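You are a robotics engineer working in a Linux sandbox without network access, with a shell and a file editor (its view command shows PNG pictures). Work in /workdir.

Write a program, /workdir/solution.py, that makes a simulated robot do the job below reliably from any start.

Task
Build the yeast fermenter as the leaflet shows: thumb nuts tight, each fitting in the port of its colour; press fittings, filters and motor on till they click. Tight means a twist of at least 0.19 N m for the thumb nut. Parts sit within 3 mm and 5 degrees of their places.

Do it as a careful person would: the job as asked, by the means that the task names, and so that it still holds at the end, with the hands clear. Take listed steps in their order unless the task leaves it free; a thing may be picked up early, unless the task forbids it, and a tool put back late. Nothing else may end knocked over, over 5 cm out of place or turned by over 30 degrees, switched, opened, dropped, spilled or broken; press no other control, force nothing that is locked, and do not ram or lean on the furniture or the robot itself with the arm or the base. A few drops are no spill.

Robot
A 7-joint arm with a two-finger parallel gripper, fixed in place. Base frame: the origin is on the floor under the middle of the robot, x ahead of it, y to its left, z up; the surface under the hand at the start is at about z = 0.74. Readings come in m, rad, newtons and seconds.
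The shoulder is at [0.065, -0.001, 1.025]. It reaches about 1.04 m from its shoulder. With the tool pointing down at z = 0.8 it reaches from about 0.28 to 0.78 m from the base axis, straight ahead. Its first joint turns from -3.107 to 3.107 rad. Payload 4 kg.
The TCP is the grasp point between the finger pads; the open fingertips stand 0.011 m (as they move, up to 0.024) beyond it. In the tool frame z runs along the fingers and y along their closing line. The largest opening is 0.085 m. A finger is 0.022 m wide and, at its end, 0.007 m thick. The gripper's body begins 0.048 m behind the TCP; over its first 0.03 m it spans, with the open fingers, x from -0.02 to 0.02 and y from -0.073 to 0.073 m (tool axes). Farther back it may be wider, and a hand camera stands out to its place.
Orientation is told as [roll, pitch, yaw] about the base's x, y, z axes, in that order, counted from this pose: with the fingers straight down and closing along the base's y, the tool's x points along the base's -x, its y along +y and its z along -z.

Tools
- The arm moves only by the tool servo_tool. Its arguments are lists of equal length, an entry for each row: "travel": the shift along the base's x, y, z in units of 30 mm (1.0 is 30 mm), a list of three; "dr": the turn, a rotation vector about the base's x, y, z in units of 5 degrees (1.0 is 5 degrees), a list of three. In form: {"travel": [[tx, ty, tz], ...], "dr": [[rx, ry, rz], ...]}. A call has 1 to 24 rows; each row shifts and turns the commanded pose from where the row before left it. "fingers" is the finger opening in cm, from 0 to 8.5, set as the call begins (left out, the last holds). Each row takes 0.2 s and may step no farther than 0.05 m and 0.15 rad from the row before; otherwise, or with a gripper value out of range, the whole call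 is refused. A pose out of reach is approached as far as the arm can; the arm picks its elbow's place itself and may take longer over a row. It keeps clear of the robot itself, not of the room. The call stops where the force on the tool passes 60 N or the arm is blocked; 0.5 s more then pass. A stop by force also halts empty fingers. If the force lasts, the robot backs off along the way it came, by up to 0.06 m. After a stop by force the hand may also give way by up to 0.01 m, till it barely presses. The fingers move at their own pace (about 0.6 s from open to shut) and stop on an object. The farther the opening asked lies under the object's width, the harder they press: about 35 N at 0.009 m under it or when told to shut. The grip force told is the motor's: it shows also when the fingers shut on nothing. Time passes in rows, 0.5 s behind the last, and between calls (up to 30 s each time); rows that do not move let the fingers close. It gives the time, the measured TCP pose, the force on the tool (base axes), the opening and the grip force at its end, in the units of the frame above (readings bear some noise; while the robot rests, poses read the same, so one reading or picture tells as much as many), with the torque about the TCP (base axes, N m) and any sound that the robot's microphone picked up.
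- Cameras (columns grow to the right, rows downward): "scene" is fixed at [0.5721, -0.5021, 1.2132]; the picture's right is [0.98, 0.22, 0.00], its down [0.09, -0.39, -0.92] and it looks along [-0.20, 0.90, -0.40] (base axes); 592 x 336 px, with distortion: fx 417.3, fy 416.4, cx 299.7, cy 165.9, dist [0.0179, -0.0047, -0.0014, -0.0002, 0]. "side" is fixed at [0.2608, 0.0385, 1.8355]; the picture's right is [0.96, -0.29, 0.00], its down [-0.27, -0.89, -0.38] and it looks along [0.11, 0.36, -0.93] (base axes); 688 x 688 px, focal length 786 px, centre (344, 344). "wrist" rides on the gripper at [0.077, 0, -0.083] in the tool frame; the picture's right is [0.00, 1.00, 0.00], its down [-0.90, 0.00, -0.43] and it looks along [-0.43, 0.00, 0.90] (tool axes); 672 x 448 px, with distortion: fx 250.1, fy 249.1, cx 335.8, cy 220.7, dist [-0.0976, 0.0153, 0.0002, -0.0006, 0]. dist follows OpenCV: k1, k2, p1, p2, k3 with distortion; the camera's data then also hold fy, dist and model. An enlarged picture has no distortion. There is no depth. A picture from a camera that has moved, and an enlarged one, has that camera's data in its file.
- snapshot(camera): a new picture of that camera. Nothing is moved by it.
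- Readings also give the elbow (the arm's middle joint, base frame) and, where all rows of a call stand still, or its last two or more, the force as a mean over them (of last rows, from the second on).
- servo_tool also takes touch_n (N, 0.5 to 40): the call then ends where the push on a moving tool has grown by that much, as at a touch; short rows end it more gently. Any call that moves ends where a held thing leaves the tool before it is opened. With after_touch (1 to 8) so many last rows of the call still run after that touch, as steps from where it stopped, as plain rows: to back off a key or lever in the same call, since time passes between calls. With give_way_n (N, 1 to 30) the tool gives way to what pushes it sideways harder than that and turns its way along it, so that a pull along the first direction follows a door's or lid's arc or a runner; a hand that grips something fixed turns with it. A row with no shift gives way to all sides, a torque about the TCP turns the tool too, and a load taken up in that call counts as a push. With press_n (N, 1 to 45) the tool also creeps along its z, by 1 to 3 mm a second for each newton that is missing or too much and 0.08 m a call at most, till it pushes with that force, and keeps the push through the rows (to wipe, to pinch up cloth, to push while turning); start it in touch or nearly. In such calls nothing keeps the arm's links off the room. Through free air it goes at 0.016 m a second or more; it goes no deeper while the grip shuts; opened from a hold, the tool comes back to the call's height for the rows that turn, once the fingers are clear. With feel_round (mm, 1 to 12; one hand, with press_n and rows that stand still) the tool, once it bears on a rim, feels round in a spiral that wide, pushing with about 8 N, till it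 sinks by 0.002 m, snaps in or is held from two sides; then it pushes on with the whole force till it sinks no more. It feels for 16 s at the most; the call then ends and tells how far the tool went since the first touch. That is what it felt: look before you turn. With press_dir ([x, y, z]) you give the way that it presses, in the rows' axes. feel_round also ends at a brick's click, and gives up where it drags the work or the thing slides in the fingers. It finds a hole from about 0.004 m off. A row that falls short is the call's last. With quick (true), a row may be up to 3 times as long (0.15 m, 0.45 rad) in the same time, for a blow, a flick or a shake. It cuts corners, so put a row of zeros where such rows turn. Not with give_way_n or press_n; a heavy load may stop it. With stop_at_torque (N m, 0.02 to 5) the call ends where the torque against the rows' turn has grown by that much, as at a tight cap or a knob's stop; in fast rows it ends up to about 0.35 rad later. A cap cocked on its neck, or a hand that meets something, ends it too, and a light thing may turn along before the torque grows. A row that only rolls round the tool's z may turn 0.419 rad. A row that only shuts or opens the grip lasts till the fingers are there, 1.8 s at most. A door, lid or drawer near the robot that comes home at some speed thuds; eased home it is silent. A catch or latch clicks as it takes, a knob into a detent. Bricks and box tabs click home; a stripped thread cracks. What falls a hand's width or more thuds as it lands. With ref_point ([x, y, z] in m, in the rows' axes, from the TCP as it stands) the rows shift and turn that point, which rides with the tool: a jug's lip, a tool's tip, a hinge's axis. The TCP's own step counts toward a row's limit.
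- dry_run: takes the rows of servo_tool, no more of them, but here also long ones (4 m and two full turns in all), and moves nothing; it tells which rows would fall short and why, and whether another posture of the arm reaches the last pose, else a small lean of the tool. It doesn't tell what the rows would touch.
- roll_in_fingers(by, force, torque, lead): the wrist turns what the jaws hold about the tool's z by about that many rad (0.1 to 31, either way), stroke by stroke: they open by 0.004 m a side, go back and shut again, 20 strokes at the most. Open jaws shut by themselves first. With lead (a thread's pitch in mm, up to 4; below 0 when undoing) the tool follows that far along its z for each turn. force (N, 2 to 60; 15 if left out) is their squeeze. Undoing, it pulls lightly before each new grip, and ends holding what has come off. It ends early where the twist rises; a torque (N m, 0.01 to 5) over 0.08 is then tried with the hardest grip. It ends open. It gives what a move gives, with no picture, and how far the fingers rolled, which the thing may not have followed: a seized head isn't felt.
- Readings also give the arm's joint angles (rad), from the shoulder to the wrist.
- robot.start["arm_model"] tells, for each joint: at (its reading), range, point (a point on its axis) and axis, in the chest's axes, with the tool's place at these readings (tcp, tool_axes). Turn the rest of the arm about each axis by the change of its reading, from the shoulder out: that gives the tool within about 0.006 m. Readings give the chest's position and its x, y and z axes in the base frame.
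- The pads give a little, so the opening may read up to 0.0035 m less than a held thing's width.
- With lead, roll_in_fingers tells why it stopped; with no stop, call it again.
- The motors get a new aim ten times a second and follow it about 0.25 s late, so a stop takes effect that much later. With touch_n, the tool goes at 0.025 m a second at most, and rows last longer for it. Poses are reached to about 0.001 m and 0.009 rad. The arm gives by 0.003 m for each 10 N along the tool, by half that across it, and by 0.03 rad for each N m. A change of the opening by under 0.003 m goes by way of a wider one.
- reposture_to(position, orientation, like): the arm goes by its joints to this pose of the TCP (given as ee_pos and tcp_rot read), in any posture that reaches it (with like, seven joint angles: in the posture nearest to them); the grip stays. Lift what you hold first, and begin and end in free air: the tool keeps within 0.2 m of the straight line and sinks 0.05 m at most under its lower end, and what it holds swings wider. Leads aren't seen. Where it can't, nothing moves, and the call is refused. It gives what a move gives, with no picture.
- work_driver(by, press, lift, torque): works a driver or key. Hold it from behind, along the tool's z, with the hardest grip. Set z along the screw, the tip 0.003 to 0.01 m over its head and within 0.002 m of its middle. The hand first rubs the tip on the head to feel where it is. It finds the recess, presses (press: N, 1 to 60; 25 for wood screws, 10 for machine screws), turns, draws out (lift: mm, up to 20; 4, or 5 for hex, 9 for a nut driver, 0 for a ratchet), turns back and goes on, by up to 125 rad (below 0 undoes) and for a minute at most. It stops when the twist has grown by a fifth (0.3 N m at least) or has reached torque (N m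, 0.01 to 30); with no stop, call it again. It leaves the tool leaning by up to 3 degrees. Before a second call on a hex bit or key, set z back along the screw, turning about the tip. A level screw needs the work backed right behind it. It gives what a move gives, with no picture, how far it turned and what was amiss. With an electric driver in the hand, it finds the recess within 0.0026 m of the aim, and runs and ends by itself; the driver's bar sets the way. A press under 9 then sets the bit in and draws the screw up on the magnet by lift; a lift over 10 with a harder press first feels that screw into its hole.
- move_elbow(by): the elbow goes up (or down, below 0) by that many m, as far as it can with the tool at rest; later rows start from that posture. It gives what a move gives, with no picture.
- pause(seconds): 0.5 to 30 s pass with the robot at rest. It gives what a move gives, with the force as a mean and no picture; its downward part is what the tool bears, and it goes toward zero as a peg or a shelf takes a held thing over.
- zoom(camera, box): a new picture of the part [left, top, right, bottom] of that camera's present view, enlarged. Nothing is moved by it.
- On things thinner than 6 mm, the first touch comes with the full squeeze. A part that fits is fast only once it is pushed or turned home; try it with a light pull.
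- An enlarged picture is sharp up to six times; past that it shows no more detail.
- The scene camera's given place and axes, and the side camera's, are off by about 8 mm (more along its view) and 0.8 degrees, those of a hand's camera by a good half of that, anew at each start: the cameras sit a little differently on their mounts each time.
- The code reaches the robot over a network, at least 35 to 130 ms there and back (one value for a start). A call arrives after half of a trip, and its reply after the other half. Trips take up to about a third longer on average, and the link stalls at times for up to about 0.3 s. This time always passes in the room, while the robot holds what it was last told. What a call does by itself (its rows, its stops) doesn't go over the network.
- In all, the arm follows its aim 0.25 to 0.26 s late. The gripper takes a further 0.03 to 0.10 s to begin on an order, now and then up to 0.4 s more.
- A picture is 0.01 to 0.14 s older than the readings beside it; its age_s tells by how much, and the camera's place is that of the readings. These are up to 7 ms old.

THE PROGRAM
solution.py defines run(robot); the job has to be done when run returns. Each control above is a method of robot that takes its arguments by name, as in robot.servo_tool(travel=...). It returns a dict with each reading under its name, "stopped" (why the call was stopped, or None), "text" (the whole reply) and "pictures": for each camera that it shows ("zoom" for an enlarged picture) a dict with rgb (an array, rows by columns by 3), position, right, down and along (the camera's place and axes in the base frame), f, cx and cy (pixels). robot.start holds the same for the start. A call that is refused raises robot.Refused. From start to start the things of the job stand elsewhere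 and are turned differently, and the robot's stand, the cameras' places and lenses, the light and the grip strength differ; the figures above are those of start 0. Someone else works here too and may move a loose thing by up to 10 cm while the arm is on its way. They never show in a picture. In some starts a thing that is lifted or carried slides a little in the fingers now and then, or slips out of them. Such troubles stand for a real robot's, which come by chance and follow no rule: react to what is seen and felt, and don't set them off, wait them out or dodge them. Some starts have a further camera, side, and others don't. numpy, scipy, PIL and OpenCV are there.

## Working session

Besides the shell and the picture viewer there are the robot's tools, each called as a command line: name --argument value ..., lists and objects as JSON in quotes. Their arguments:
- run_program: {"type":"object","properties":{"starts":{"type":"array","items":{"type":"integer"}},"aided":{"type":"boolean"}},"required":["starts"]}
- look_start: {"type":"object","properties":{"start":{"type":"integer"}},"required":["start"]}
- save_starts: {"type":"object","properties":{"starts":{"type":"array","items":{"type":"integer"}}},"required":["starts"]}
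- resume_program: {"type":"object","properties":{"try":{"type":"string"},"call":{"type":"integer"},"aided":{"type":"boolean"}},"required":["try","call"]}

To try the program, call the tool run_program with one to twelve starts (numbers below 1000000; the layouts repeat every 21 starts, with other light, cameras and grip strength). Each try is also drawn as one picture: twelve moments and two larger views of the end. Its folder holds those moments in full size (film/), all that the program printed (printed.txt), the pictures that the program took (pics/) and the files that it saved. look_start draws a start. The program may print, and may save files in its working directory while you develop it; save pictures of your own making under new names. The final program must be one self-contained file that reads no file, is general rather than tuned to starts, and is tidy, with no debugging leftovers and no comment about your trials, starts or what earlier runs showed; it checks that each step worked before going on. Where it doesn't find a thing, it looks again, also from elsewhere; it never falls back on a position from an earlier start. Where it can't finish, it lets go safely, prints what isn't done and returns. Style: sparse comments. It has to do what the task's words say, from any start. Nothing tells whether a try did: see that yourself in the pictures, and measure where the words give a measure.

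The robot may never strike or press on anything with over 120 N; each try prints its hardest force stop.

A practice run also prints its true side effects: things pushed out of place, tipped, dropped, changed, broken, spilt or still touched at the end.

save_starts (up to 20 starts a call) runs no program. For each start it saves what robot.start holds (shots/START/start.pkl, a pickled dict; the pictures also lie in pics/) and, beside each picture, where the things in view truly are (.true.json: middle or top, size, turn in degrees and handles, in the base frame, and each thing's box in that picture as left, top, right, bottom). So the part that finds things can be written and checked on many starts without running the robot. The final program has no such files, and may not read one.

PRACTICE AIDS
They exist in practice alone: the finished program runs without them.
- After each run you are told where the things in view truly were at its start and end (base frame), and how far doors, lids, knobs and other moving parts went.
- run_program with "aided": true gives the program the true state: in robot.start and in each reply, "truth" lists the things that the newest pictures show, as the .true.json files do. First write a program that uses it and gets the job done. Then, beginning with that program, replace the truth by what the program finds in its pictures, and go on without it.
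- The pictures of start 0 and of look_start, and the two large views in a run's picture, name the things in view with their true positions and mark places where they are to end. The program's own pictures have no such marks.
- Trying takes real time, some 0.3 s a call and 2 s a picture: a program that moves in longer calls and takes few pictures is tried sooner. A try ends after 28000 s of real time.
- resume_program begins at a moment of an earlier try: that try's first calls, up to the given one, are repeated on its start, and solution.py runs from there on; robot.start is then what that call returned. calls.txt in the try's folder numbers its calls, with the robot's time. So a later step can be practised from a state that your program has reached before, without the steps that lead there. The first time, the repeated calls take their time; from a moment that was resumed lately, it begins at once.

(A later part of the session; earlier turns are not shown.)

```bash
cd /workdir; grep wall runs/0{11,12,13,14,15,16,17,18,19,20,21,22}_*/printed.txt; cut -c1-170 runs/011*/printed.txt
```

```text
runs/011_start1/printed.txt:wall 1797875183.2593763
runs/011_start1/printed.txt:wall 1797875276.4376664
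runs/011_start10/printed.txt:wall 1797875150.5612276
runs/011_start10/printed.txt:wall 1797875256.4187505
runs/011_start11/printed.txt:wall 1797875150.8304799
runs/011_start11/printed.txt:wall 1797875249.4745784
runs/011_start14/printed.txt:wall 1797875177.9914265
runs/011_start14/printed.txt:wall 1797875275.5584295
runs/011_start15/printed.txt:wall 1797875150.498181
runs/011_start15/printed.txt:wall 1797875251.431512
runs/011_start16/printed.txt:wall 1797875150.4804425
runs/011_start16/printed.txt:wall 1797875248.0542939
runs/011_start19/printed.txt:wall 1797875218.8113303
runs/011_start19/printed.txt:wall 1797875309.9609854
runs/011_start20/printed.txt:wall 1797875181.7876048
runs/011_start20/printed.txt:wall 1797875275.4375691
runs/011_start3/printed.txt:wall 1797875184.507808
runs/011_start3/printed.txt:wall 1797875279.531796
runs/011_start5/printed.txt:wall 1797875222.4907424
runs/011_start5/printed.txt:wall 1797875312.4956615
runs/011_start7/printed.txt:wall 1797875220.8410027
runs/011_start7/printed.txt:wall 1797875307.9847555
runs/011_start8/printed.txt:wall 1797875215.0283058
runs/011_start8/printed.txt:wall 1797875298.988831
wall 1797875183.2593763
  #1 t=5/5 servo23 {'fingers': 4.0} p=[480.1, -146.3, 1122.3] F=[0.5, -0.3, -0.1] T=[0.0, 0.01, 0.0] w=40.5/0 j3,7=0.2,0.0  
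  #2 t=6/7 servo2 {} p=[480.1, -146.3, 1122.4] F=[-0.13, 0.2, 0.03] T=[0.01, -0.01, -0.01] w=40.5/0 j3,7=0.2,0.0  
  #4 t=10/13 servo15 {} p=[359.9, 258.7, 851.0] F=[-0.1, -0.5, 0.0] T=[0.03, 0.0, 0.0] w=40.5/0 j3,7=-0.2,-0.2  
  #5 t=11/13 servo2 {} p=[359.9, 258.5, 851.2] F=[0.25, -0.04, 0.15] T=[-0.01, 0.0, 0.02] w=40.5/0 j3,7=-0.2,-0.2  
  #7 t=15/19 servo14 {} p=[361.6, 258.6, 850.7] F=[-0.5, 0.8, 0.0] T=[0.03, -0.01, 0.02] w=40.5/0 j3,7=-0.7,1.1  
  #8 t=16/20 servo2 {} p=[361.6, 258.6, 850.8] F=[-0.07, 0.01, -0.16] T=[-0.03, -0.03, -0.05] w=40.5/0 j3,7=-0.7,1.1  
  #10 t=18/25 servo10 {} p=[530.7, 249.1, 945.9] F=[-0.9, 0.6, -0.7] T=[0.03, 0.0, -0.03] w=40.5/0 j3,7=-0.5,0.8  
  #11 t=20/27 servo2 {} p=[530.5, 249.1, 946.1] F=[-0.11, -0.37, -0.29] T=[0.0, -0.01, 0.0] w=40.5/0 j3,7=-0.5,0.8  
  #13 t=23/33 servo14 {} p=[376.1, 427.3, 947.5] F=[-0.4, -0.5, -0.6] T=[0.03, 0.0, 0.02] w=40.5/0 j3,7=-0.1,-1.1  
  #14 t=24/34 servo2 {} p=[376.0, 427.4, 947.6] F=[-0.03, 0.21, 0.03] T=[0.02, 0.01, -0.01] w=40.5/0 j3,7=-0.1,-1.1  
  #16 t=27/39 servo10 {} p=[360.0, 259.7, 850.9] F=[0.2, -0.5, 0.3] T=[-0.01, -0.01, -0.03] w=40.5/0 j3,7=0.1,-1.5  
  #17 t=28/40 servo2 {} p=[360.2, 259.9, 851.2] F=[-0.12, 0.03, 0.0] T=[0.01, 0.02, 0.01] w=40.5/0 j3,7=0.1,-1.5  
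  #19 t=32/45 servo16 {} p=[314.3, 219.1, 945.4] F=[0.5, -0.3, -0.7] T=[0.0, -0.01, 0.01] w=40.5/0 j3,7=-0.2,-0.1  
  #20 t=33/47 servo2 {} p=[314.3, 219.5, 945.3] F=[0.32, 0.19, 0.09] T=[0.0, 0.0, 0.02] w=40.5/0 j3,7=-0.2,-0.1  
  #22 t=35/51 servo7 {} p=[382.4, 334.0, 1019.9] F=[0.8, -0.3, 0.8] T=[-0.01, -0.02, 0.0] w=40.5/0 j3,7=-0.3,-0.1  
  #23 t=36/52 servo2 {} p=[382.4, 333.9, 1020.0] F=[-0.12, -0.05, -0.2] T=[0.02, -0.03, 0.02] w=40.5/0 j3,7=-0.3,-0.1  
  #29 t=39/64 servo7 {} p=[490.8, 177.8, 1023.6] F=[0.0, -0.4, -0.3] T=[0.0, 0.01, 0.04] w=40.5/0 j3,7=-0.1,-0.0  
  #30 t=40/66 servo2 {} p=[490.9, 177.8, 1023.8] F=[0.03, -0.22, 0.18] T=[0.02, -0.01, 0.01] w=40.5/0 j3,7=-0.1,-0.0  
  #36 t=43/76 servo7 {} p=[524.6, -14.2, 1021.3] F=[-0.3, -0.3, 0.6] T=[-0.02, -0.01, 0.05] w=40.5/0 j3,7=0.1,0.0  
  #37 t=44/76 servo2 {} p=[524.6, -14.3, 1022.1] F=[-0.11, -0.12, 0.12] T=[0.0, -0.02, 0.02] w=40.5/0 j3,7=0.1,0.1  
  #43 t=46/84 servo7 {} p=[477.9, -204.0, 1024.1] F=[-1.1, 0.1, 0.1] T=[-0.01, 0.0, -0.01] w=40.5/0 j3,7=0.3,0.1  
  #44 t=47/85 servo2 {} p=[478.0, -203.6, 1024.2] F=[-0.31, 0.08, 0.07] T=[-0.02, -0.01, 0.0] w=40.5/0 j3,7=0.3,0.1  
wall 1797875276.4376664
wall 1797875150.5612276
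  #1 t=6/5 servo24 {'fingers': 4.0} p=[504.9, -10.1, 1122.3] F=[-0.8, -0.5, 0.4] T=[0.01, 0.02, -0.01] w=40.5/0 j3,7=-0.6,0.0  
  #2 t=6/6 servo1 {'fingers': 4.0} p=[504.9, -10.2, 1122.2] F=[-0.37, 0.11, 0.23] T=[-0.01, 0.01, 0.01] w=40.5/0 j3,7=-0.6,0.0  
  #3 t=7/7 servo2 {} p=[504.9, -10.2, 1122.1] F=[0.22, 0.12, -0.43] T=[-0.02, -0.02, 0.03] w=40.5/0 j3,7=-0.6,0.0  
  #5 t=12/13 servo20 {} p=[133.8, 520.2, 849.0] F=[-0.7, -0.7, 0.0] T=[0.01, 0.02, 0.02] w=40.5/0 j3,7=-0.8,-0.5  
  #6 t=13/15 servo2 {} p=[133.9, 520.0, 849.3] F=[0.09, 0.18, -0.04] T=[-0.03, 0.03, -0.03] w=40.5/0 j3,7=-0.8,-0.5  
  #8 t=17/19 servo14 {} p=[134.7, 520.3, 850.0] F=[0.4, -1.0, 0.1] T=[0.01, 0.0, -0.01] w=40.5/0 j3,7=-1.2,0.9  
  #9 t=18/20 servo2 {} p=[134.8, 519.8, 849.5] F=[0.08, 0.18, 0.28] T=[0.02, -0.01, -0.05] w=40.5/0 j3,7=-1.2,0.9  
  #11 t=21/25 servo10 {} p=[269.1, 622.0, 943.3] F=[0.3, 0.0, -0.7] T=[-0.02, 0.04, -0.02] w=40.5/0 j3,7=-1.0,0.7  
  #12 t=22/26 servo2 {} p=[268.5, 622.0, 942.7] F=[0.18, 0.21, -0.43] T=[0.03, 0.01, 0.02] w=40.5/0 j3,7=-1.0,0.7  
  #14 t=26/31 servo14 {} p=[34.8, 655.2, 945.1] F=[0.2, -0.1, -0.1] T=[0.01, 0.02, 0.01] w=40.5/0 j3,7=-0.7,-1.2  
  #15 t=27/33 servo2 {} p=[35.0, 655.2, 945.0] F=[-0.14, 0.26, -0.13] T=[0.01, 0.01, 0.0] w=40.5/0 j3,7=-0.8,-1.2  
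  #17 t=30/38 servo10 {} p=[134.2, 518.9, 849.9] F=[0.3, -0.3, 0.2] T=[-0.03, 0.06, 0.01] w=40.5/0 j3,7=-0.6,-2.0  
  #18 t=31/39 servo2 {} p=[134.2, 518.9, 850.0] F=[-0.29, 0.17, 0.09] T=[0.02, 0.02, 0.01] w=40.5/0 j3,7=-0.6,-2.0  
  #20 t=35/46 servo16 {} p=[128.3, 460.1, 943.5] F=[0.3, 0.8, 0.1] T=[0.01, -0.01, 0.02] w=40.5/0 j3,7=-1.1,-0.6  
  #21 t=36/47 servo2 {} p=[128.3, 460.2, 943.5] F=[-0.16, 0.16, -0.19] T=[0.01, 0.02, 0.03] w=40.5/0 j3,7=-1.1,-0.6  
  #23 t=38/52 servo7 {} p=[53.1, 466.1, 1019.9] F=[-0.6, -0.1, -0.2] T=[-0.03, -0.02, 0.04] w=40.5/0 j3,7=-1.4,-0.7  
  #24 t=39/53 servo2 {} p=[53.2, 466.2, 1019.8] F=[0.0, 0.21, 0.22] T=[0.05, 0.0, -0.03] w=40.5/0 j3,7=-1.4,-0.7  
  #30 t=42/68 servo7 {} p=[244.9, 429.1, 1022.3] F=[0.6, -0.6, 0.9] T=[0.02, -0.04, -0.01] w=40.5/0 j3,7=-1.4,-0.6  
  #31 t=43/69 servo2 {} p=[244.5, 429.2, 1022.3] F=[-0.14, 0.19, 0.17] T=[0.01, -0.01, -0.03] w=40.5/0 j3,7=-1.4,-0.6  
  #37 t=46/82 servo7 {} p=[402.4, 316.3, 1020.4] F=[0.3, 0.3, 0.2] T=[0.01, -0.02, 0.0] w=40.5/0 j3,7=-1.3,-0.6  
  #38 t=48/83 servo2 {} p=[402.4, 316.3, 1020.4] F=[-0.12, 0.09, -0.13] T=[0.04, -0.03, 0.02] w=40.5/0 j3,7=-1.3,-0.6  
  #44 t=50/96 servo7 {} p=[502.2, 152.0, 1019.8] F=[-0.1, 0.4, 0.1] T=[-0.05, 0.01, -0.01] w=40.5/0 j3,7=-1.3,-0.6  
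  #45 t=51/97 servo2 {} p=[502.2, 151.9, 1020.0] F=[-0.04, -0.36, -0.03] T=[-0.01, -0.02, 0.02] w=40.5/0 j3,7=-1.3,-0.6  
wall 1797875256.4187505
wall 1797875150.8304799
  #1 t=4/3 servo16 {'fingers': 4.0} p=[196.2, 424.2, 1122.7] F=[0.6, 0.5, -0.2] T=[0.03, 0.01, 0.02] w=40.4/0 j3,7=0.1,0.0  
  #2 t=5/4 servo2 {} p=[196.4, 424.2, 1122.6] F=[0.32, -0.03, 0.18] T=[0.01, 0.01, 0.0] w=40.4/0 j3,7=0.1,0.0  
  #4 t=8/8 servo10 {} p=[216.5, 441.1, 849.8] F=[0.6, -0.5, 0.4] T=[0.0, 0.02, 0.01] w=40.4/0 j3,7=0.1,0.1  
  #5 t=9/10 servo2 {} p=[216.4, 441.2, 850.3] F=[-0.07, -0.06, 0.14] T=[0.0, 0.01, 0.0] w=40.4/0 j3,7=0.1,0.1  
  #7 t=12/15 servo14 {} p=[216.1, 441.9, 850.2] F=[-0.8, 0.1, 0.3] T=[0.01, 0.0, 0.0] w=40.4/0 j3,7=-0.3,1.4  
  #8 t=13/16 servo2 {} p=[216.1, 442.0, 850.3] F=[0.19, 0.0, -0.03] T=[-0.02, -0.03, 0.02] w=40.4/0 j3,7=-0.3,1.4  
  #10 t=16/20 servo10 {} p=[368.5, 517.6, 945.1] F=[0.1, -0.6, 0.2] T=[-0.01, 0.01, -0.05] w=40.4/0 j3,7=-0.1,1.0  
  #11 t=17/21 servo2 {} p=[368.2, 517.5, 945.3] F=[0.16, -0.25, -0.21] T=[0.01, -0.03, -0.02] w=40.4/0 j3,7=-0.1,1.0  
  #13 t=21/27 servo14 {} p=[144.8, 596.4, 944.9] F=[-0.9, -0.4, -0.3] T=[-0.02, -0.02, 0.03] w=40.4/0 j3,7=0.2,-0.9  
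  #14 t=22/28 servo2 {} p=[145.1, 596.4, 945.2] F=[0.34, -0.14, 0.34] T=[0.0, 0.0, 0.01] w=40.4/0 j3,7=0.2,-0.9  
  #16 t=25/33 servo10 {} p=[215.8, 441.9, 849.8] F=[0.2, 0.0, 0.1] T=[0.03, 0.01, 0.02] w=40.4/0 j3,7=0.4,-1.3  
  #17 t=26/34 servo2 {} p=[215.7, 442.1, 850.2] F=[0.21, -0.15, 0.07] T=[-0.01, -0.01, 0.01] w=40.4/0 j3,7=0.4,-1.3  
  #19 t=30/41 servo16 {} p=[196.8, 385.8, 945.0] F=[-0.1, -1.3, -0.6] T=[0.0, -0.01, -0.02] w=40.4/0 j3,7=0.1,0.0  
  #20 t=31/43 servo2 {} p=[196.7, 385.9, 944.8] F=[-0.13, -0.23, 0.11] T=[-0.03, 0.01, 0.03] w=40.4/0 j3,7=0.1,0.0  
  #22 t=33/47 servo7 {} p=[138.7, 459.0, 1022.3] F=[-1.0, 0.2, 0.1] T=[-0.03, 0.0, -0.02] w=40.4/0 j3,7=-0.0,0.0  
  #23 t=34/48 servo2 {} p=[138.9, 459.0, 1022.3] F=[0.02, -0.14, -0.39] T=[0.02, 0.04, 0.0] w=40.4/0 j3,7=-0.0,0.0  
  #29 t=36/62 servo7 {} p=[319.2, 386.5, 1022.1] F=[0.5, -0.2, -0.4] T=[0.02, 0.01, -0.01] w=40.4/0 j3,7=0.2,0.1  
  #30 t=37/64 servo2 {} p=[319.3, 386.8, 1022.3] F=[-0.04, 0.0, -0.05] T=[0.01, 0.02, -0.02] w=40.4/0 j3,7=0.2,0.1  
  #36 t=40/76 servo7 {} p=[455.0, 248.4, 1022.6] F=[-0.4, -0.9, 0.8] T=[0.0, 0.0, 0.01] w=40.4/0 j3,7=0.4,0.1  
  #37 t=41/77 servo2 {} p=[454.7, 248.7, 1023.0] F=[0.06, -0.06, 0.14] T=[0.0, -0.06, 0.01] w=40.4/0 j3,7=0.4,0.1  
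  #43 t=43/88 servo7 {} p=[520.8, 67.4, 1022.6] F=[-0.6, 0.0, 0.7] T=[0.0, -0.04, 0.0] w=40.4/0 j3,7=0.6,0.1  
  #44 t=44/89 servo2 {} p=[520.7, 67.8, 1022.7] F=[0.06, 0.26, -0.34] T=[-0.04, -0.02, 0.01] w=40.4/0 j3,7=0.6,0.1  
wall 1797875249.4745784
wall 1797875177.9914265
  #1 t=5/6 servo23 {'fingers': 4.0} p=[476.6, -160.5, 1123.2] F=[-0.1, -0.6, -0.5] T=[0.03, -0.02, 0.04] w=40.4/0 j3,7=0.2,0.0  
  #2 t=6/7 servo2 {} p=[476.4, -160.6, 1123.1] F=[0.16, -0.33, 0.25] T=[0.01, 0.04, 0.02] w=40.4/0 j3,7=0.2,0.0  
  #4 t=10/14 servo15 {} p=[361.9, 240.7, 851.4] F=[-0.3, 0.2, 1.4] T=[-0.03, 0.02, 0.02] w=40.4/0 j3,7=-0.3,-0.2  
  #5 t=11/14 servo2 {} p=[362.1, 240.6, 851.8] F=[-0.14, -0.18, -0.05] T=[-0.01, -0.02, 0.0] w=40.4/0 j3,7=-0.3,-0.2  
  #7 t=15/21 servo14 {} p=[363.5, 240.1, 849.6] F=[-0.4, 0.1, 0.1] T=[-0.02, -0.02, 0.03] w=40.4/0 j3,7=-0.7,1.1  
  #8 t=16/22 servo2 {} p=[363.4, 240.1, 849.7] F=[-0.01, -0.04, 0.15] T=[-0.01, 0.02, 0.0] w=40.4/0 j3,7=-0.7,1.1  
  #10 t=18/26 servo10 {} p=[533.7, 222.7, 945.1] F=[-0.1, 0.1, 0.3] T=[0.02, -0.02, 0.01] w=40.4/0 j3,7=-0.5,0.8  
  #11 t=19/28 servo2 {} p=[533.5, 222.7, 945.6] F=[-0.09, 0.09, -0.17] T=[0.02, -0.02, -0.01] w=40.4/0 j3,7=-0.5,0.8  
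  #13 t=23/33 servo14 {} p=[385.0, 409.6, 944.2] F=[-0.2, -1.0, 0.2] T=[0.0, 0.0, 0.01] w=40.4/0 j3,7=-0.1,-1.1  
  #14 t=24/34 servo2 {} p=[385.2, 409.4, 944.7] F=[0.37, -0.42, 0.25] T=[0.0, 0.02, -0.01] w=40.4/0 j3,7=-0.1,-1.1  
  #16 t=27/40 servo10 {} p=[361.3, 240.1, 850.1] F=[0.2, 0.0, 0.5] T=[-0.03, -0.01, 0.02] w=40.4/0 j3,7=0.1,-1.6  
  #17 t=28/41 servo2 {} p=[361.4, 240.3, 850.3] F=[-0.12, -0.04, 0.07] T=[0.02, -0.01, 0.05] w=40.4/0 j3,7=0.1,-1.6  
  #19 t=32/47 servo16 {} p=[317.3, 202.3, 946.6] F=[-0.3, -0.6, 0.2] T=[-0.01, 0.0, -0.01] w=40.4/0 j3,7=-0.2,-0.0  
  #20 t=32/48 servo2 {} p=[317.4, 202.3, 946.5] F=[-0.08, -0.07, -0.2] T=[-0.02, -0.04, -0.04] w=40.4/0 j3,7=-0.2,-0.0  
  #22 t=35/53 servo7 {} p=[437.5, 278.2, 1024.9] F=[0.8, 0.3, -0.4] T=[0.05, -0.02, 0.03] w=40.4/0 j3,7=-0.2,-0.0  
  #23 t=36/54 servo2 {} p=[437.2, 278.2, 1024.5] F=[0.22, 0.09, 0.03] T=[0.01, -0.01, -0.01] w=40.4/0 j3,7=-0.2,-0.0  
  #29 t=38/65 servo7 {} p=[512.8, 98.8, 1020.7] F=[0.9, 0.4, -0.4] T=[-0.02, 0.02, -0.01] w=40.4/0 j3,7=-0.0,0.0  
  #30 t=39/67 servo2 {} p=[512.7, 99.3, 1020.6] F=[0.0, -0.03, 0.29] T=[-0.02, -0.02, -0.07] w=40.4/0 j3,7=-0.0,0.0  
  #36 t=42/79 servo7 {} p=[512.6, -92.6, 1018.2] F=[-1.8, 0.9, 0.2] T=[-0.06, 0.02, -0.01] w=40.4/0 j3,7=0.2,0.1  
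  #37 t=43/79 servo2 {} p=[512.8, -92.9, 1019.1] F=[0.2, 0.14, 0.06] T=[-0.01, 0.01, 0.0] w=40.4/0 j3,7=0.2,0.1  
  #43 t=45/88 servo7 {} p=[438.6, -269.9, 1023.8] F=[-0.4, -0.4, 0.0] T=[-0.01, 0.03, 0.0] w=40.4/0 j3,7=0.4,0.1  
  #44 t=46/89 servo2 {} p=[438.8, -269.4, 1024.0] F=[0.21, -0.16, 0.11] T=[0.01, 0.0, -0.02] w=40.4/0 j3,7=0.4,0.1  
wall 1797875275.5584295
wall 1797875150.498181
  #1 t=5/5 servo20 {'fingers': 4.0} p=[405.3, 281.6, 1123.9] F=[-0.3, 0.0, 0.6] T=[0.02, -0.02, -0.01] w=40.5/0 j3,7=0.1,0.0  
  #2 t=6/6 servo2 {} p=[405.4, 281.5, 1123.7] F=[-0.01, 0.19, 0.2] T=[0.0, -0.01, -0.02] w=40.5/0 j3,7=0.1,0.0  
  #4 t=9/11 servo10 {} p=[362.5, 292.7, 849.9] F=[0.5, -0.4, 0.6] T=[-0.02, -0.02, 0.01] w=40.5/0 j3,7=0.1,0.1  
  #5 t=10/12 servo2 {} p=[362.4, 292.8, 850.3] F=[0.01, -0.16, -0.12] T=[0.03, 0.0, -0.04] w=40.5/0 j3,7=0.1,0.1  
  #7 t=14/17 servo14 {} p=[361.2, 292.1, 851.6] F=[0.3, 0.3, 0.6] T=[-0.01, -0.01, 0.01] w=40.5/0 j3,7=-0.3,1.4  
  #8 t=15/18 servo2 {} p=[361.3, 292.1, 851.6] F=[0.17, 0.07, 0.12] T=[-0.02, 0.02, -0.01] w=40.5/0 j3,7=-0.3,1.4  
  #10 t=18/22 servo10 {} p=[531.4, 290.8, 946.8] F=[0.8, 0.3, -0.5] T=[-0.01, 0.03, 0.03] w=40.5/0 j3,7=-0.1,1.0  
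  #11 t=19/24 servo2 {} p=[531.0, 290.8, 946.8] F=[-0.07, 0.22, 0.22] T=[0.04, 0.0, 0.01] w=40.5/0 j3,7=-0.1,1.0  
  #13 t=23/29 servo14 {} p=[367.8, 461.6, 946.4] F=[-0.2, 0.4, 0.4] T=[-0.01, 0.02, -0.02] w=40.5/0 j3,7=0.2,-0.9  
  #14 t=24/30 servo2 {} p=[367.9, 461.5, 946.5] F=[0.11, 0.15, -0.06] T=[0.01, 0.0, 0.0] w=40.5/0 j3,7=0.2,-0.9  
  #16 t=27/35 servo10 {} p=[359.6, 290.5, 851.0] F=[0.8, 0.1, 0.8] T=[-0.02, 0.0, -0.01] w=40.5/0 j3,7=0.4,-1.3  
  #17 t=28/36 servo2 {} p=[359.6, 290.8, 851.3] F=[-0.16, 0.28, 0.25] T=[-0.04, 0.0, 0.0] w=40.5/0 j3,7=0.4,-1.3  
  #19 t=32/42 servo16 {} p=[316.9, 250.0, 946.0] F=[0.5, -0.5, 0.6] T=[-0.04, 0.01, 0.0] w=40.5/0 j3,7=0.1,0.0  
  #20 t=33/44 servo2 {} p=[317.0, 250.0, 945.9] F=[0.31, 0.05, -0.05] T=[-0.03, -0.01, 0.0] w=40.5/0 j3,7=0.1,0.0  
  #22 t=35/48 servo7 {} p=[370.0, 351.7, 1022.7] F=[-0.7, 0.7, 0.2] T=[0.03, 0.03, -0.01] w=40.5/0 j3,7=0.0,0.0  
  #23 t=36/49 servo2 {} p=[369.9, 351.5, 1022.6] F=[-0.02, 0.01, -0.1] T=[0.01, 0.01, 0.04] w=40.5/0 j3,7=0.0,0.0  
  #29 t=39/60 servo7 {} p=[478.3, 195.8, 1024.4] F=[-0.3, 0.5, 0.1] T=[0.01, -0.01, 0.01] w=40.5/0 j3,7=0.2,0.0  
  #30 t=40/63 servo2 {} p=[478.3, 196.1, 1024.3] F=[0.04, 0.04, 0.45] T=[0.01, -0.03, 0.01] w=40.5/0 j3,7=0.2,0.0  
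  #36 t=44/76 servo7 {} p=[527.7, 8.8, 1019.3] F=[0.0, -0.6, -0.4] T=[-0.01, -0.03, -0.01] w=40.5/0 j3,7=0.5,0.1  
  #37 t=44/77 servo2 {} p=[527.7, 9.0, 1019.6] F=[-0.04, 0.01, 0.07] T=[0.02, 0.06, 0.01] w=40.5/0 j3,7=0.5,0.1  
  #43 t=48/90 servo7 {} p=[489.0, -184.3, 1023.2] F=[0.0, -0.8, 0.5] T=[-0.04, 0.02, -0.01] w=40.5/0 j3,7=0.7,0.2  
  #44 t=49/91 servo2 {} p=[489.1, -183.8, 1023.6] F=[0.1, -0.12, 0.17] T=[0.0, 0.01, -0.02] w=40.5/0 j3,7=0.7,0.2  
wall 1797875251.431512
wall 1797875150.4804425
  #1 t=4/4 servo17 {'fingers': 4.0} p=[222.4, 415.5, 1122.1] F=[-0.5, 0.6, 0.2] T=[-0.02, -0.03, -0.03] w=40.7/0 j3,7=0.1,0.0  
  #2 t=5/5 servo2 {} p=[222.5, 415.5, 1121.8] F=[0.11, 0.05, 0.12] T=[0.02, 0.02, -0.04] w=40.7/0 j3,7=0.1,0.0  
< truncated lines 150-181 >
...rvo2 {} p=[84.9, 566.1, 945.4] F=[0.1, -0.06, 0.14] T=[0.04, 0.0, 0.0] w=40.4/0 j3,7=-0.6,-1.3  
  #16 t=29/39 servo10 {} p=[168.1, 418.1, 850.0] F=[-0.4, 0.8, -0.1] T=[-0.01, 0.01, 0.0] w=40.4/0 j3,7=-0.4,-1.9  
  #17 t=30/40 servo2 {} p=[168.0, 418.3, 850.2] F=[0.06, -0.11, -0.07] T=[-0.01, -0.03, 0.0] w=40.4/0 j3,7=-0.4,-1.9  
  #19 t=34/45 servo16 {} p=[153.9, 360.7, 945.1] F=[-0.2, 0.6, -0.2] T=[-0.01, 0.0, -0.01] w=40.4/0 j3,7=-0.9,-0.4  
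  #20 t=35/46 servo2 {} p=[154.0, 360.7, 945.2] F=[-0.01, -0.03, 0.01] T=[-0.02, 0.0, -0.03] w=40.4/0 j3,7=-0.9,-0.4  
  #22 t=38/50 servo7 {} p=[103.5, 462.7, 1021.4] F=[-0.1, -0.4, 0.1] T=[-0.01, -0.01, -0.02] w=40.4/0 j3,7=-1.0,-0.4  
  #23 t=39/51 servo2 {} p=[103.5, 462.5, 1021.3] F=[0.1, -0.09, -0.34] T=[0.0, 0.02, 0.0] w=40.4/0 j3,7=-1.0,-0.4  
  #29 t=42/62 servo7 {} p=[290.0, 401.8, 1022.2] F=[0.2, 0.8, -0.5] T=[0.01, 0.0, 0.0] w=40.4/0 j3,7=-0.9,-0.2  
  #30 t=43/63 servo2 {} p=[289.7, 401.8, 1022.3] F=[0.32, 0.08, -0.06] T=[0.01, -0.01, 0.0] w=40.4/0 j3,7=-0.9,-0.2  
  #36 t=46/71 servo7 {} p=[432.7, 279.8, 1023.0] F=[0.1, 0.4, 1.0] T=[0.06, -0.01, 0.01] w=40.4/0 j3,7=-0.7,-0.2  
  #37 t=47/72 servo2 {} p=[432.4, 279.8, 1024.0] F=[0.0, 0.17, -0.1] T=[0.0, -0.03, 0.05] w=40.4/0 j3,7=-0.7,-0.2  
  #43 t=51/82 servo7 {} p=[514.0, 103.8, 1022.0] F=[-0.2, 0.2, 1.1] T=[0.02, 0.04, -0.03] w=40.4/0 j3,7=-0.6,-0.2  
  #44 t=52/83 servo2 {} p=[513.8, 104.2, 1022.1] F=[-0.11, 0.27, 0.09] T=[-0.01, -0.02, -0.01] w=40.4/0 j3,7=-0.6,-0.2  
wall 1797875309.9609854
wall 1797875181.7876048
  #1 t=4/4 servo17 {'fingers': 4.0} p=[208.6, 420.0, 1122.0] F=[-0.3, 0.8, -0.3] T=[0.0, -0.02, 0.04] w=39.6/0 j3,7=0.0,0.0  
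  #2 t=5/5 servo2 {} p=[208.7, 419.9, 1121.9] F=[-0.08, 0.14, -0.06] T=[0.0, 0.03, 0.02] w=39.6/0 j3,7=0.0,0.0  
  #4 t=8/11 servo10 {} p=[146.3, 510.7, 848.4] F=[-0.3, 0.0, 0.3] T=[0.03, 0.0, 0.02] w=39.6/0 j3,7=0.0,0.0  
  #5 t=9/12 servo2 {} p=[146.4, 510.8, 848.8] F=[-0.08, 0.06, 0.02] T=[-0.01, 0.01, 0.0] w=39.6/0 j3,7=0.0,0.0  
  #7 t=13/17 servo14 {} p=[144.9, 513.8, 849.0] F=[-0.7, -0.1, 0.3] T=[0.01, 0.02, -0.01] w=39.6/0 j3,7=-0.4,1.3  
  #8 t=14/19 servo2 {} p=[144.9, 513.8, 849.2] F=[-0.21, 0.33, -0.26] T=[0.01, 0.01, -0.01] w=39.6/0 j3,7=-0.4,1.3  
  #10 t=16/23 servo10 {} p=[281.8, 613.3, 945.8] F=[-0.2, 0.1, -0.4] T=[-0.02, 0.01, 0.0] w=39.6/0 j3,7=-0.2,0.9  
  #11 t=17/24 servo2 {} p=[282.0, 613.2, 946.1] F=[0.15, -0.04, 0.06] T=[0.03, 0.06, 0.0] w=39.6/0 j3,7=-0.2,0.9  
  #13 t=21/30 servo14 {} p=[47.5, 650.8, 942.4] F=[0.0, 0.4, 0.0] T=[0.01, 0.01, -0.02] w=39.6/0 j3,7=0.1,-1.0  
  #14 t=22/32 servo2 {} p=[47.8, 650.8, 942.9] F=[0.14, 0.1, 0.32] T=[0.01, 0.02, 0.03] w=39.6/0 j3,7=0.1,-1.0  
  #16 t=25/37 servo10 {} p=[143.6, 512.7, 849.3] F=[-0.8, 0.7, -0.8] T=[0.04, 0.02, 0.02] w=39.6/0 j3,7=0.2,-1.4  
  #17 t=26/38 servo2 {} p=[143.7, 512.8, 849.4] F=[0.03, 0.1, -0.03] T=[0.02, -0.02, -0.01] w=39.6/0 j3,7=0.2,-1.4  
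  #19 t=30/44 servo16 {} p=[135.4, 453.5, 945.3] F=[0.0, -0.9, 0.2] T=[0.0, 0.0, 0.0] w=39.6/0 j3,7=-0.1,-0.1  
  #20 t=31/46 servo2 {} p=[135.4, 453.5, 945.3] F=[-0.21, -0.03, 0.03] T=[-0.02, -0.03, -0.02] w=39.6/0 j3,7=-0.1,-0.1  
  #22 t=33/49 servo7 {} p=[31.3, 464.2, 1021.8] F=[0.6, -0.1, 0.2] T=[-0.02, -0.02, -0.02] w=39.6/0 j3,7=-0.3,-0.1  
  #23 t=34/50 servo2 {} p=[31.5, 464.2, 1021.7] F=[-0.02, 0.21, -0.07] T=[0.01, -0.02, -0.01] w=39.6/0 j3,7=-0.3,-0.1  
  #29 t=37/62 servo7 {} p=[224.0, 435.7, 1019.6] F=[-0.1, -0.2, 0.5] T=[0.04, 0.03, -0.01] w=39.6/0 j3,7=-0.1,-0.0  
  #30 t=38/63 servo2 {} p=[223.5, 435.8, 1019.8] F=[-0.11, 0.02, -0.17] T=[0.02, 0.0, 0.0] w=39.6/0 j3,7=-0.1,-0.0  
  #36 t=41/76 servo7 {} p=[385.4, 331.0, 1020.2] F=[0.3, -0.2, 0.7] T=[0.0, 0.04, 0.03] w=39.6/0 j3,7=0.1,0.0  
  #37 t=42/77 servo2 {} p=[385.0, 331.2, 1020.4] F=[0.14, 0.25, -0.19] T=[0.01, 0.03, 0.01] w=39.6/0 j3,7=0.1,0.0  
  #43 t=45/85 servo7 {} p=[493.8, 172.8, 1020.7] F=[-0.3, 0.3, 0.2] T=[0.03, -0.02, 0.0] w=39.6/0 j3,7=0.4,0.1  
  #44 t=46/86 servo2 {} p=[493.9, 172.9, 1020.8] F=[-0.07, -0.24, -0.1] T=[-0.05, 0.02, -0.02] w=39.6/0 j3,7=0.4,0.1  
wall 1797875275.4375691
wall 1797875184.507808
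  #1 t=5/5 servo20 {'fingers': 4.0} p=[388.1, 302.6, 1123.0] F=[0.2, 0.4, -0.5] T=[-0.01, 0.03, 0.03] w=40.3/0 j3,7=0.1,0.0  
  #2 t=6/6 servo2 {} p=[388.2, 302.4, 1122.8] F=[0.17, 0.12, 0.15] T=[0.05, -0.05, 0.02] w=40.3/0 j3,7=0.1,0.0  
  #4 t=9/12 servo14 {} p=[113.1, 496.5, 850.9] F=[0.4, -0.7, 0.5] T=[-0.02, 0.01, -0.02] w=40.3/0 j3,7=-0.2,-0.1  
  #5 t=10/13 servo2 {} p=[113.2, 496.5, 850.7] F=[-0.12, -0.11, -0.03] T=[-0.03, 0.01, 0.01] w=40.3/0 j3,7=-0.2,-0.1  
  #7 t=14/18 servo14 {} p=[113.3, 496.4, 850.6] F=[0.1, 0.2, 0.9] T=[0.05, 0.03, 0.01] w=40.3/0 j3,7=-0.6,1.2  
  #8 t=15/19 servo2 {} p=[113.4, 496.5, 850.9] F=[0.01, -0.09, -0.07] T=[0.02, -0.02, 0.01] w=40.3/0 j3,7=-0.6,1.2  
  #10 t=18/24 servo10 {} p=[245.7, 605.9, 944.3] F=[-0.7, -0.1, 0.8] T=[-0.02, 0.0, -0.03] w=40.3/0 j3,7=-0.4,0.8  
  #11 t=19/25 servo2 {} p=[245.6, 605.8, 944.6] F=[-0.14, 0.02, 0.02] T=[0.01, -0.01, -0.01] w=40.3/0 j3,7=-0.4,0.8  
  #13 t=22/31 servo14 {} p=[9.8, 630.2, 945.4] F=[-0.5, -0.8, 0.2] T=[-0.02, -0.04, 0.01] w=40.3/0 j3,7=-0.1,-1.0  
  #14 t=23/32 servo2 {} p=[9.9, 630.2, 945.4] F=[0.08, -0.21, 0.02] T=[0.03, 0.0, -0.02] w=40.3/0 j3,7=-0.1,-1.0  
  #16 t=26/37 servo10 {} p=[115.2, 495.8, 851.2] F=[-0.2, 0.2, 0.7] T=[0.03, -0.03, -0.02] w=40.3/0 j3,7=0.1,-1.5  
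  #17 t=27/38 servo2 {} p=[115.2, 496.0, 851.5] F=[0.14, 0.08, -0.09] T=[-0.04, 0.02, -0.01] w=40.3/0 j3,7=0.1,-1.5  
  #19 t=31/44 servo16 {} p=[107.5, 435.6, 945.1] F=[0.4, -0.5, 0.1] T=[0.02, 0.0, 0.0] w=40.3/0 j3,7=-0.3,-0.1  
  #20 t=32/45 servo2 {} p=[107.5, 435.7, 944.9] F=[0.28, 0.13, -0.16] T=[0.03, 0.02, 0.01] w=40.3/0 j3,7=-0.3,-0.1  
  #22 t=34/49 servo7 {} p=[41.3, 464.8, 1023.6] F=[0.1, 0.3, -0.5] T=[-0.02, -0.03, 0.01] w=40.3/0 j3,7=-0.4,-0.1  
  #23 t=35/50 servo2 {} p=[41.5, 464.7, 1023.2] F=[-0.16, -0.21, -0.04] T=[0.0, 0.01, 0.01] w=40.3/0 j3,7=-0.4,-0.1  
  #29 t=38/63 servo7 {} p=[232.4, 431.4, 1022.7] F=[-0.1, -1.1, -0.3] T=[0.01, -0.01, 0.03] w=40.3/0 j3,7=-0.2,-0.0  
  #30 t=39/65 servo2 {} p=[231.9, 431.5, 1022.8] F=[0.17, 0.04, -0.15] T=[-0.03, -0.01, -0.01] w=40.3/0 j3,7=-0.2,-0.0  
  #36 t=42/76 servo7 {} p=[392.8, 324.8, 1023.0] F=[-0.3, 0.8, -0.4] T=[-0.01, 0.01, -0.04] w=40.3/0 j3,7=-0.0,-0.0  
  #37 t=43/77 servo2 {} p=[392.7, 325.1, 1022.8] F=[-0.11, -0.17, 0.12] T=[0.0, 0.02, 0.0] w=40.3/0 j3,7=-0.0,-0.0  
  #43 t=46/86 servo7 {} p=[496.2, 161.5, 1021.7] F=[1.0, 0.0, -0.1] T=[-0.01, -0.01, 0.01] w=40.3/0 j3,7=0.1,0.0  
  #44 t=47/87 servo2 {} p=[496.2, 161.4, 1022.8] F=[-0.16, -0.14, 0.2] T=[0.06, 0.0, 0.04] w=40.3/0 j3,7=0.1,0.0  
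wall 1797875279.531796
wall 1797875222.4907424
  #1 t=6/5 servo24 {'fingers': 4.0} p=[503.6, -22.6, 1120.2] F=[0.5, 0.8, 0.2] T=[0.07, 0.02, -0.02] w=40.1/0 j3,7=2.0,0.3  
  #2 t=7/7 servo2 {'fingers': 4.0} p=[505.0, -22.9, 1121.6] F=[0.1, -1.4, 1.3] T=[0.03, 0.01, 0.03] w=40.1/0 j3,7=2.0,0.2  
  #3 t=8/8 servo2 {} p=[504.9, -23.1, 1121.6] F=[0.04, 0.12, 0.08] T=[0.0, -0.01, -0.03] w=40.1/0 j3,7=2.0,0.2  
  #5 t=10/14 servo11 {} p=[357.3, 131.9, 849.6] F=[0.1, -0.5, -0.8] T=[-0.02, 0.03, 0.0] w=40.1/0 j3,7=2.2,-0.6  
  #6 t=12/15 servo2 {} p=[357.5, 131.6, 849.9] F=[0.21, 0.03, 0.43] T=[0.02, -0.02, 0.01] w=40.1/0 j3,7=2.2,-0.6  
  #8 t=15/22 servo14 {} p=[356.6, 132.5, 848.9] F=[-0.3, 0.1, 0.3] T=[-0.02, -0.03, 0.01] w=40.1/0 j3,7=1.8,0.6  
  #9 t=16/23 servo2 {} p=[356.7, 132.6, 849.0] F=[-0.24, -0.35, -0.08] T=[0.02, 0.0, 0.01] w=40.1/0 j3,7=1.8,0.6  
  #11 t=19/28 servo10 {} p=[517.3, 72.8, 945.1] F=[0.0, 0.6, 0.2] T=[-0.01, -0.04, 0.0] w=40.1/0 j3,7=1.9,0.5  
  #12 t=20/30 servo2 {} p=[517.2, 72.7, 945.3] F=[-0.1, -0.17, -0.12] T=[0.0, 0.01, -0.02] w=40.1/0 j3,7=1.9,0.5  
  #14 t=24/36 servo14 {} p=[419.8, 288.9, 943.3] F=[0.5, 1.1, 0.2] T=[0.03, 0.03, -0.02] w=40.1/0 j3,7=1.8,-1.7  
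  #15 t=24/37 servo2 {} p=[419.8, 288.8, 943.3] F=[-0.05, 0.23, 0.02] T=[0.03, 0.02, -0.04] w=40.1/0 j3,7=1.8,-1.7  
  #17 t=27/41 servo10 {} p=[355.4, 129.0, 850.7] F=[-0.5, 0.4, -0.4] T=[-0.01, 0.06, 0.01] w=40.1/0 j3,7=2.0,-2.4  
  #18 t=28/41 servo2 {} p=[355.7, 128.9, 850.9] F=[-0.04, -0.14, 0.12] T=[-0.01, 0.0, -0.01] w=40.1/0 j3,7=2.0,-2.4  
  #20 t=32/46 servo16 {} p=[303.7, 111.0, 943.1] F=[-0.4, -0.1, -1.1] T=[-0.01, 0.02, -0.02] w=40.1/0 j3,7=1.2,-1.1  
  #21 t=33/47 servo2 {} p=[303.8, 111.0, 943.1] F=[0.23, 0.06, 0.07] T=[0.0, 0.01, 0.0] w=40.1/0 j3,7=1.2,-1.1  
  #23 t=36/51 servo8 {} p=[491.8, 182.1, 1022.9] F=[0.5, -0.3, 0.2] T=[0.03, 0.0, 0.0] w=40.1/0 j3,7=1.3,-1.0  
  #24 t=36/52 servo2 {} p=[491.7, 182.0, 1022.8] F=[-0.1, -0.05, -0.08] T=[0.0, 0.0, 0.0] w=40.1/0 j3,7=1.3,-1.0  
  #30 t=39/62 servo7 {} p=[526.8, -8.3, 1018.2] F=[0.1, 0.5, -0.4] T=[0.02, -0.02, -0.01] w=40.1/0 j3,7=1.3,-1.1  
  #31 t=40/63 servo2 {} p=[526.8, -8.0, 1018.3] F=[0.1, 0.18, 0.1] T=[0.0, 0.0, 0.0] w=40.1/0 j3,7=1.3,-1.1  
  #37 t=42/71 servo7 {} p=[480.1, -198.8, 1022.6] F=[-0.1, -0.1, 0.6] T=[0.04, -0.02, 0.0] w=40.1/0 j3,7=1.2,-1.1  
  #38 t=44/72 servo2 {} p=[480.1, -198.4, 1022.6] F=[-0.02, -0.14, -0.06] T=[-0.01, -0.03, 0.01] w=40.1/0 j3,7=1.2,-1.1  
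  #44 t=46/81 servo7 {} p=[364.3, -354.4, 1024.7] F=[0.6, 0.2, 0.0] T=[0.01, 0.01, 0.0] w=40.1/0 j3,7=1.2,-1.1  
  #45 t=47/83 servo2 {} p=[364.3, -354.2, 1024.4] F=[0.1, -0.15, 0.02] T=[-0.01, -0.02, -0.01] w=40.1/0 j3,7=1.2,-1.1  
wall 1797875312.4956615
wall 1797875220.8410027
  #1 t=4/4 servo17 {'fingers': 4.0} p=[252.7, -403.4, 1123.2] F=[0.2, 0.0, -0.5] T=[0.02, -0.01, -0.01] w=40.2/0 j3,7=-0.1,0.0  
  #2 t=5/5 servo2 {} p=[252.9, -403.4, 1122.8] F=[0.16, 0.0, -0.05] T=[-0.02, 0.01, 0.02] w=40.2/0 j3,7=-0.1,0.0  
  #4 t=9/11 servo13 {} p=[368.1, -119.8, 847.7] F=[0.5, -0.3, 0.5] T=[0.01, 0.02, -0.01] w=40.2/0 j3,7=-0.4,-0.3  
  #5 t=10/12 servo2 {} p=[368.1, -120.1, 847.9] F=[-0.03, -0.15, -0.09] T=[0.04, 0.01, 0.04] w=40.2/0 j3,7=-0.4,-0.3  
  #7 t=14/17 servo14 {} p=[367.5, -126.6, 852.6] F=[0.6, 0.0, 0.4] T=[-0.02, -0.03, 0.01] w=40.2/0 j3,7=-0.9,1.0  
  #8 t=15/20 servo2 {} p=[367.7, -126.6, 852.8] F=[0.05, 0.06, 0.1] T=[-0.03, -0.04, 0.0] w=40.2/0 j3,7=-0.9,1.0  
  #10 t=18/24 servo10 {} p=[437.6, -277.8, 942.7] F=[0.1, 0.1, -0.1] T=[0.01, 0.04, -0.02] w=40.2/0 j3,7=-0.7,0.7  
  #11 t=19/25 servo2 {} p=[437.5, -277.7, 942.9] F=[-0.13, 0.01, -0.27] T=[0.01, 0.01, -0.04] w=40.2/0 j3,7=-0.7,0.7  
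  #13 t=22/31 servo14 {} p=[525.7, -58.6, 945.0] F=[-0.1, 0.4, -0.6] T=[0.0, 0.04, 0.01] w=40.2/0 j3,7=-0.4,-1.2  
  #14 t=23/32 servo2 {} p=[525.7, -58.6, 944.8] F=[-0.06, -0.01, 0.07] T=[0.0, -0.04, -0.02] w=40.2/0 j3,7=-0.4,-1.2  
  #16 t=26/36 servo10 {} p=[368.4, -123.4, 850.1] F=[0.7, 0.4, 0.1] T=[0.01, 0.01, 0.0] w=40.2/0 j3,7=-0.1,-1.7  
  #17 t=27/38 servo2 {} p=[368.6, -123.5, 850.4] F=[0.29, 0.04, 0.07] T=[0.01, 0.0, 0.01] w=40.2/0 j3,7=-0.1,-1.7  
  #19 t=32/42 servo16 {} p=[312.6, -100.8, 944.8] F=[0.1, 0.1, -0.4] T=[-0.01, -0.02, -0.01] w=40.2/0 j3,7=-0.3,-0.0  
  #20 t=32/44 servo2 {} p=[312.7, -100.9, 944.7] F=[-0.08, 0.03, 0.14] T=[0.0, 0.01, 0.01] w=40.2/0 j3,7=-0.3,-0.0  
  #22 t=35/48 servo8 {} p=[495.7, -158.8, 1018.9] F=[0.2, -0.2, 0.2] T=[-0.01, 0.01, -0.04] w=40.2/0 j3,7=-0.4,-0.1  
  #23 t=36/48 servo2 {} p=[495.7, -158.8, 1018.7] F=[0.23, -0.09, -0.14] T=[-0.02, -0.01, 0.01] w=40.2/0 j3,7=-0.4,-0.1  
  #29 t=39/59 servo7 {} p=[400.9, -319.1, 1026.1] F=[0.0, -0.3, 0.6] T=[0.01, 0.0, -0.02] w=40.2/0 j3,7=-0.1,-0.0  
  #30 t=40/60 servo2 {} p=[401.0, -319.1, 1026.1] F=[0.05, 0.0, -0.03] T=[0.01, 0.0, 0.02] w=40.2/0 j3,7=-0.1,-0.0  
  #36 t=43/68 servo7 {} p=[238.7, -430.9, 1022.2] F=[0.0, 0.2, 0.2] T=[-0.01, -0.03, 0.0] w=40.2/0 j3,7=0.1,0.0  
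  #37 t=44/70 servo2 {} p=[239.0, -430.6, 1022.3] F=[0.04, -0.17, -0.13] T=[0.0, -0.03, -0.02] w=40.2/0 j3,7=0.1,0.0  
  #43 t=47/78 servo7 {} p=[45.4, -465.7, 1021.3] F=[0.6, -0.3, 0.0] T=[0.01, 0.0, -0.03] w=40.2/0 j3,7=0.3,0.1  
  #44 t=48/80 servo2 {} p=[45.4, -465.5, 1021.3] F=[0.3, 0.0, 0.23] T=[0.01, -0.01, 0.01] w=40.2/0 j3,7=0.3,0.1  
wall 1797875307.9847555
wall 1797875215.0283058
  #1 t=5/5 servo21 {'fingers': 4.0} p=[439.3, 233.9, 1122.6] F=[-0.4, 0.5, 0.3] T=[-0.03, 0.02, -0.04] w=40.7/0 j3,7=-0.1,-0.0  
  #2 t=6/6 servo2 {} p=[439.3, 233.7, 1122.7] F=[0.22, 0.11, 0.05] T=[-0.01, -0.03, -0.02] w=40.7/0 j3,7=-0.1,0.0  
  #4 t=9/10 servo10 {} p=[366.8, 297.2, 848.4] F=[0.6, 1.4, 0.1] T=[0.02, 0.03, 0.04] w=40.7/0 j3,7=-0.1,-0.1  
  #5 t=10/11 servo2 {} p=[366.7, 297.1, 848.9] F=[-0.22, -0.09, 0.02] T=[0.0, 0.01, 0.0] w=40.7/0 j3,7=-0.1,-0.1  
  #7 t=13/17 servo14 {} p=[366.7, 296.9, 849.9] F=[-1.2, 0.2, 1.0] T=[0.02, 0.02, -0.01] w=40.7/0 j3,7=-0.6,1.2  
  #8 t=14/18 servo2 {} p=[366.6, 296.9, 849.9] F=[0.02, 0.15, 0.23] T=[0.0, 0.0, 0.01] w=40.7/0 j3,7=-0.6,1.2  
  #10 t=17/24 servo10 {} p=[536.1, 296.8, 944.2] F=[0.1, 0.4, -0.6] T=[0.02, -0.01, 0.01] w=40.7/0 j3,7=-0.4,0.8  
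  #11 t=18/24 servo2 {} p=[536.0, 296.7, 944.3] F=[0.02, -0.03, -0.18] T=[0.01, 0.01, -0.02] w=40.7/0 j3,7=-0.4,0.8  
  #13 t=22/30 servo14 {} p=[372.2, 467.7, 944.8] F=[0.4, -0.2, 0.5] T=[0.0, 0.01, 0.0] w=40.7/0 j3,7=-0.0,-1.0  
  #14 t=23/31 servo2 {} p=[372.2, 467.8, 944.8] F=[0.26, -0.09, 0.06] T=[0.01, 0.01, -0.01] w=40.7/0 j3,7=-0.0,-1.0  
  #16 t=26/36 servo10 {} p=[366.6, 296.7, 849.6] F=[0.5, 0.7, -0.6] T=[0.0, 0.05, 0.01] w=40.7/0 j3,7=0.2,-1.5  
  #17 t=27/37 servo2 {} p=[366.5, 296.9, 849.8] F=[-0.1, 0.11, 0.02] T=[-0.02, -0.01, -0.01] w=40.7/0 j3,7=0.2,-1.5  
  #19 t=31/43 servo16 {} p=[323.3, 256.5, 945.2] F=[-0.6, 0.5, 0.7] T=[0.01, 0.0, 0.03] w=40.7/0 j3,7=-0.2,-0.1  
  #20 t=32/44 servo2 {} p=[323.2, 256.5, 945.0] F=[-0.06, 0.02, -0.08] T=[-0.01, -0.01, 0.01] w=40.7/0 j3,7=-0.2,-0.1  
  #22 t=34/47 servo7 {} p=[402.0, 315.4, 1022.3] F=[0.0, 0.0, 0.6] T=[-0.01, 0.02, 0.0] w=40.7/0 j3,7=-0.2,-0.0  
  #23 t=35/48 servo2 {} p=[402.0, 315.5, 1022.4] F=[-0.16, -0.26, -0.28] T=[0.0, 0.03, 0.01] w=40.7/0 j3,7=-0.2,-0.0  
  #29 t=37/57 servo7 {} p=[500.9, 150.1, 1021.7] F=[-0.5, -0.4, -0.2] T=[0.0, 0.0, -0.01] w=40.7/0 j3,7=0.0,0.0  
  #30 t=38/58 servo2 {} p=[500.8, 150.4, 1022.0] F=[0.06, 0.18, -0.02] T=[0.03, -0.02, -0.02] w=40.7/0 j3,7=0.0,0.0  
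  #36 t=41/67 servo7 {} p=[523.3, -43.5, 1022.1] F=[0.0, 1.0, 0.0] T=[0.0, -0.01, 0.01] w=40.7/0 j3,7=0.2,0.1  
  #37 t=42/68 servo2 {} p=[523.3, -43.0, 1022.2] F=[0.34, 0.01, -0.02] T=[0.01, -0.02, -0.01] w=40.7/0 j3,7=0.2,0.0  
  #43 t=44/77 servo7 {} p=[465.1, -228.3, 1021.9] F=[0.2, -0.8, 0.1] T=[-0.02, -0.02, 0.0] w=40.7/0 j3,7=0.4,0.1  
  #44 t=45/78 servo2 {} p=[465.2, -227.8, 1022.0] F=[-0.17, 0.0, -0.3] T=[-0.03, -0.03, -0.03] w=40.7/0 j3,7=0.4,0.1  
wall 1797875298.988831grep: runs/012_*/printed.txt: No such file or directory
grep: runs/013_*/printed.txt: No such file or directory
grep: runs/014_*/printed.txt: No such file or directory
grep: runs/015_*/printed.txt: No such file or directory
grep: runs/016_*/printed.txt: No such file or directory
grep: runs/017_*/printed.txt: No such file or directory
grep: runs/018_*/printed.txt: No such file or directory
grep: runs/019_*/printed.txt: No such file or directory
grep: runs/020_*/printed.txt: No such file or directory
grep: runs/021_*/printed.txt: No such file or directory
grep: runs/022_*/printed.txt: No such file or directory
```

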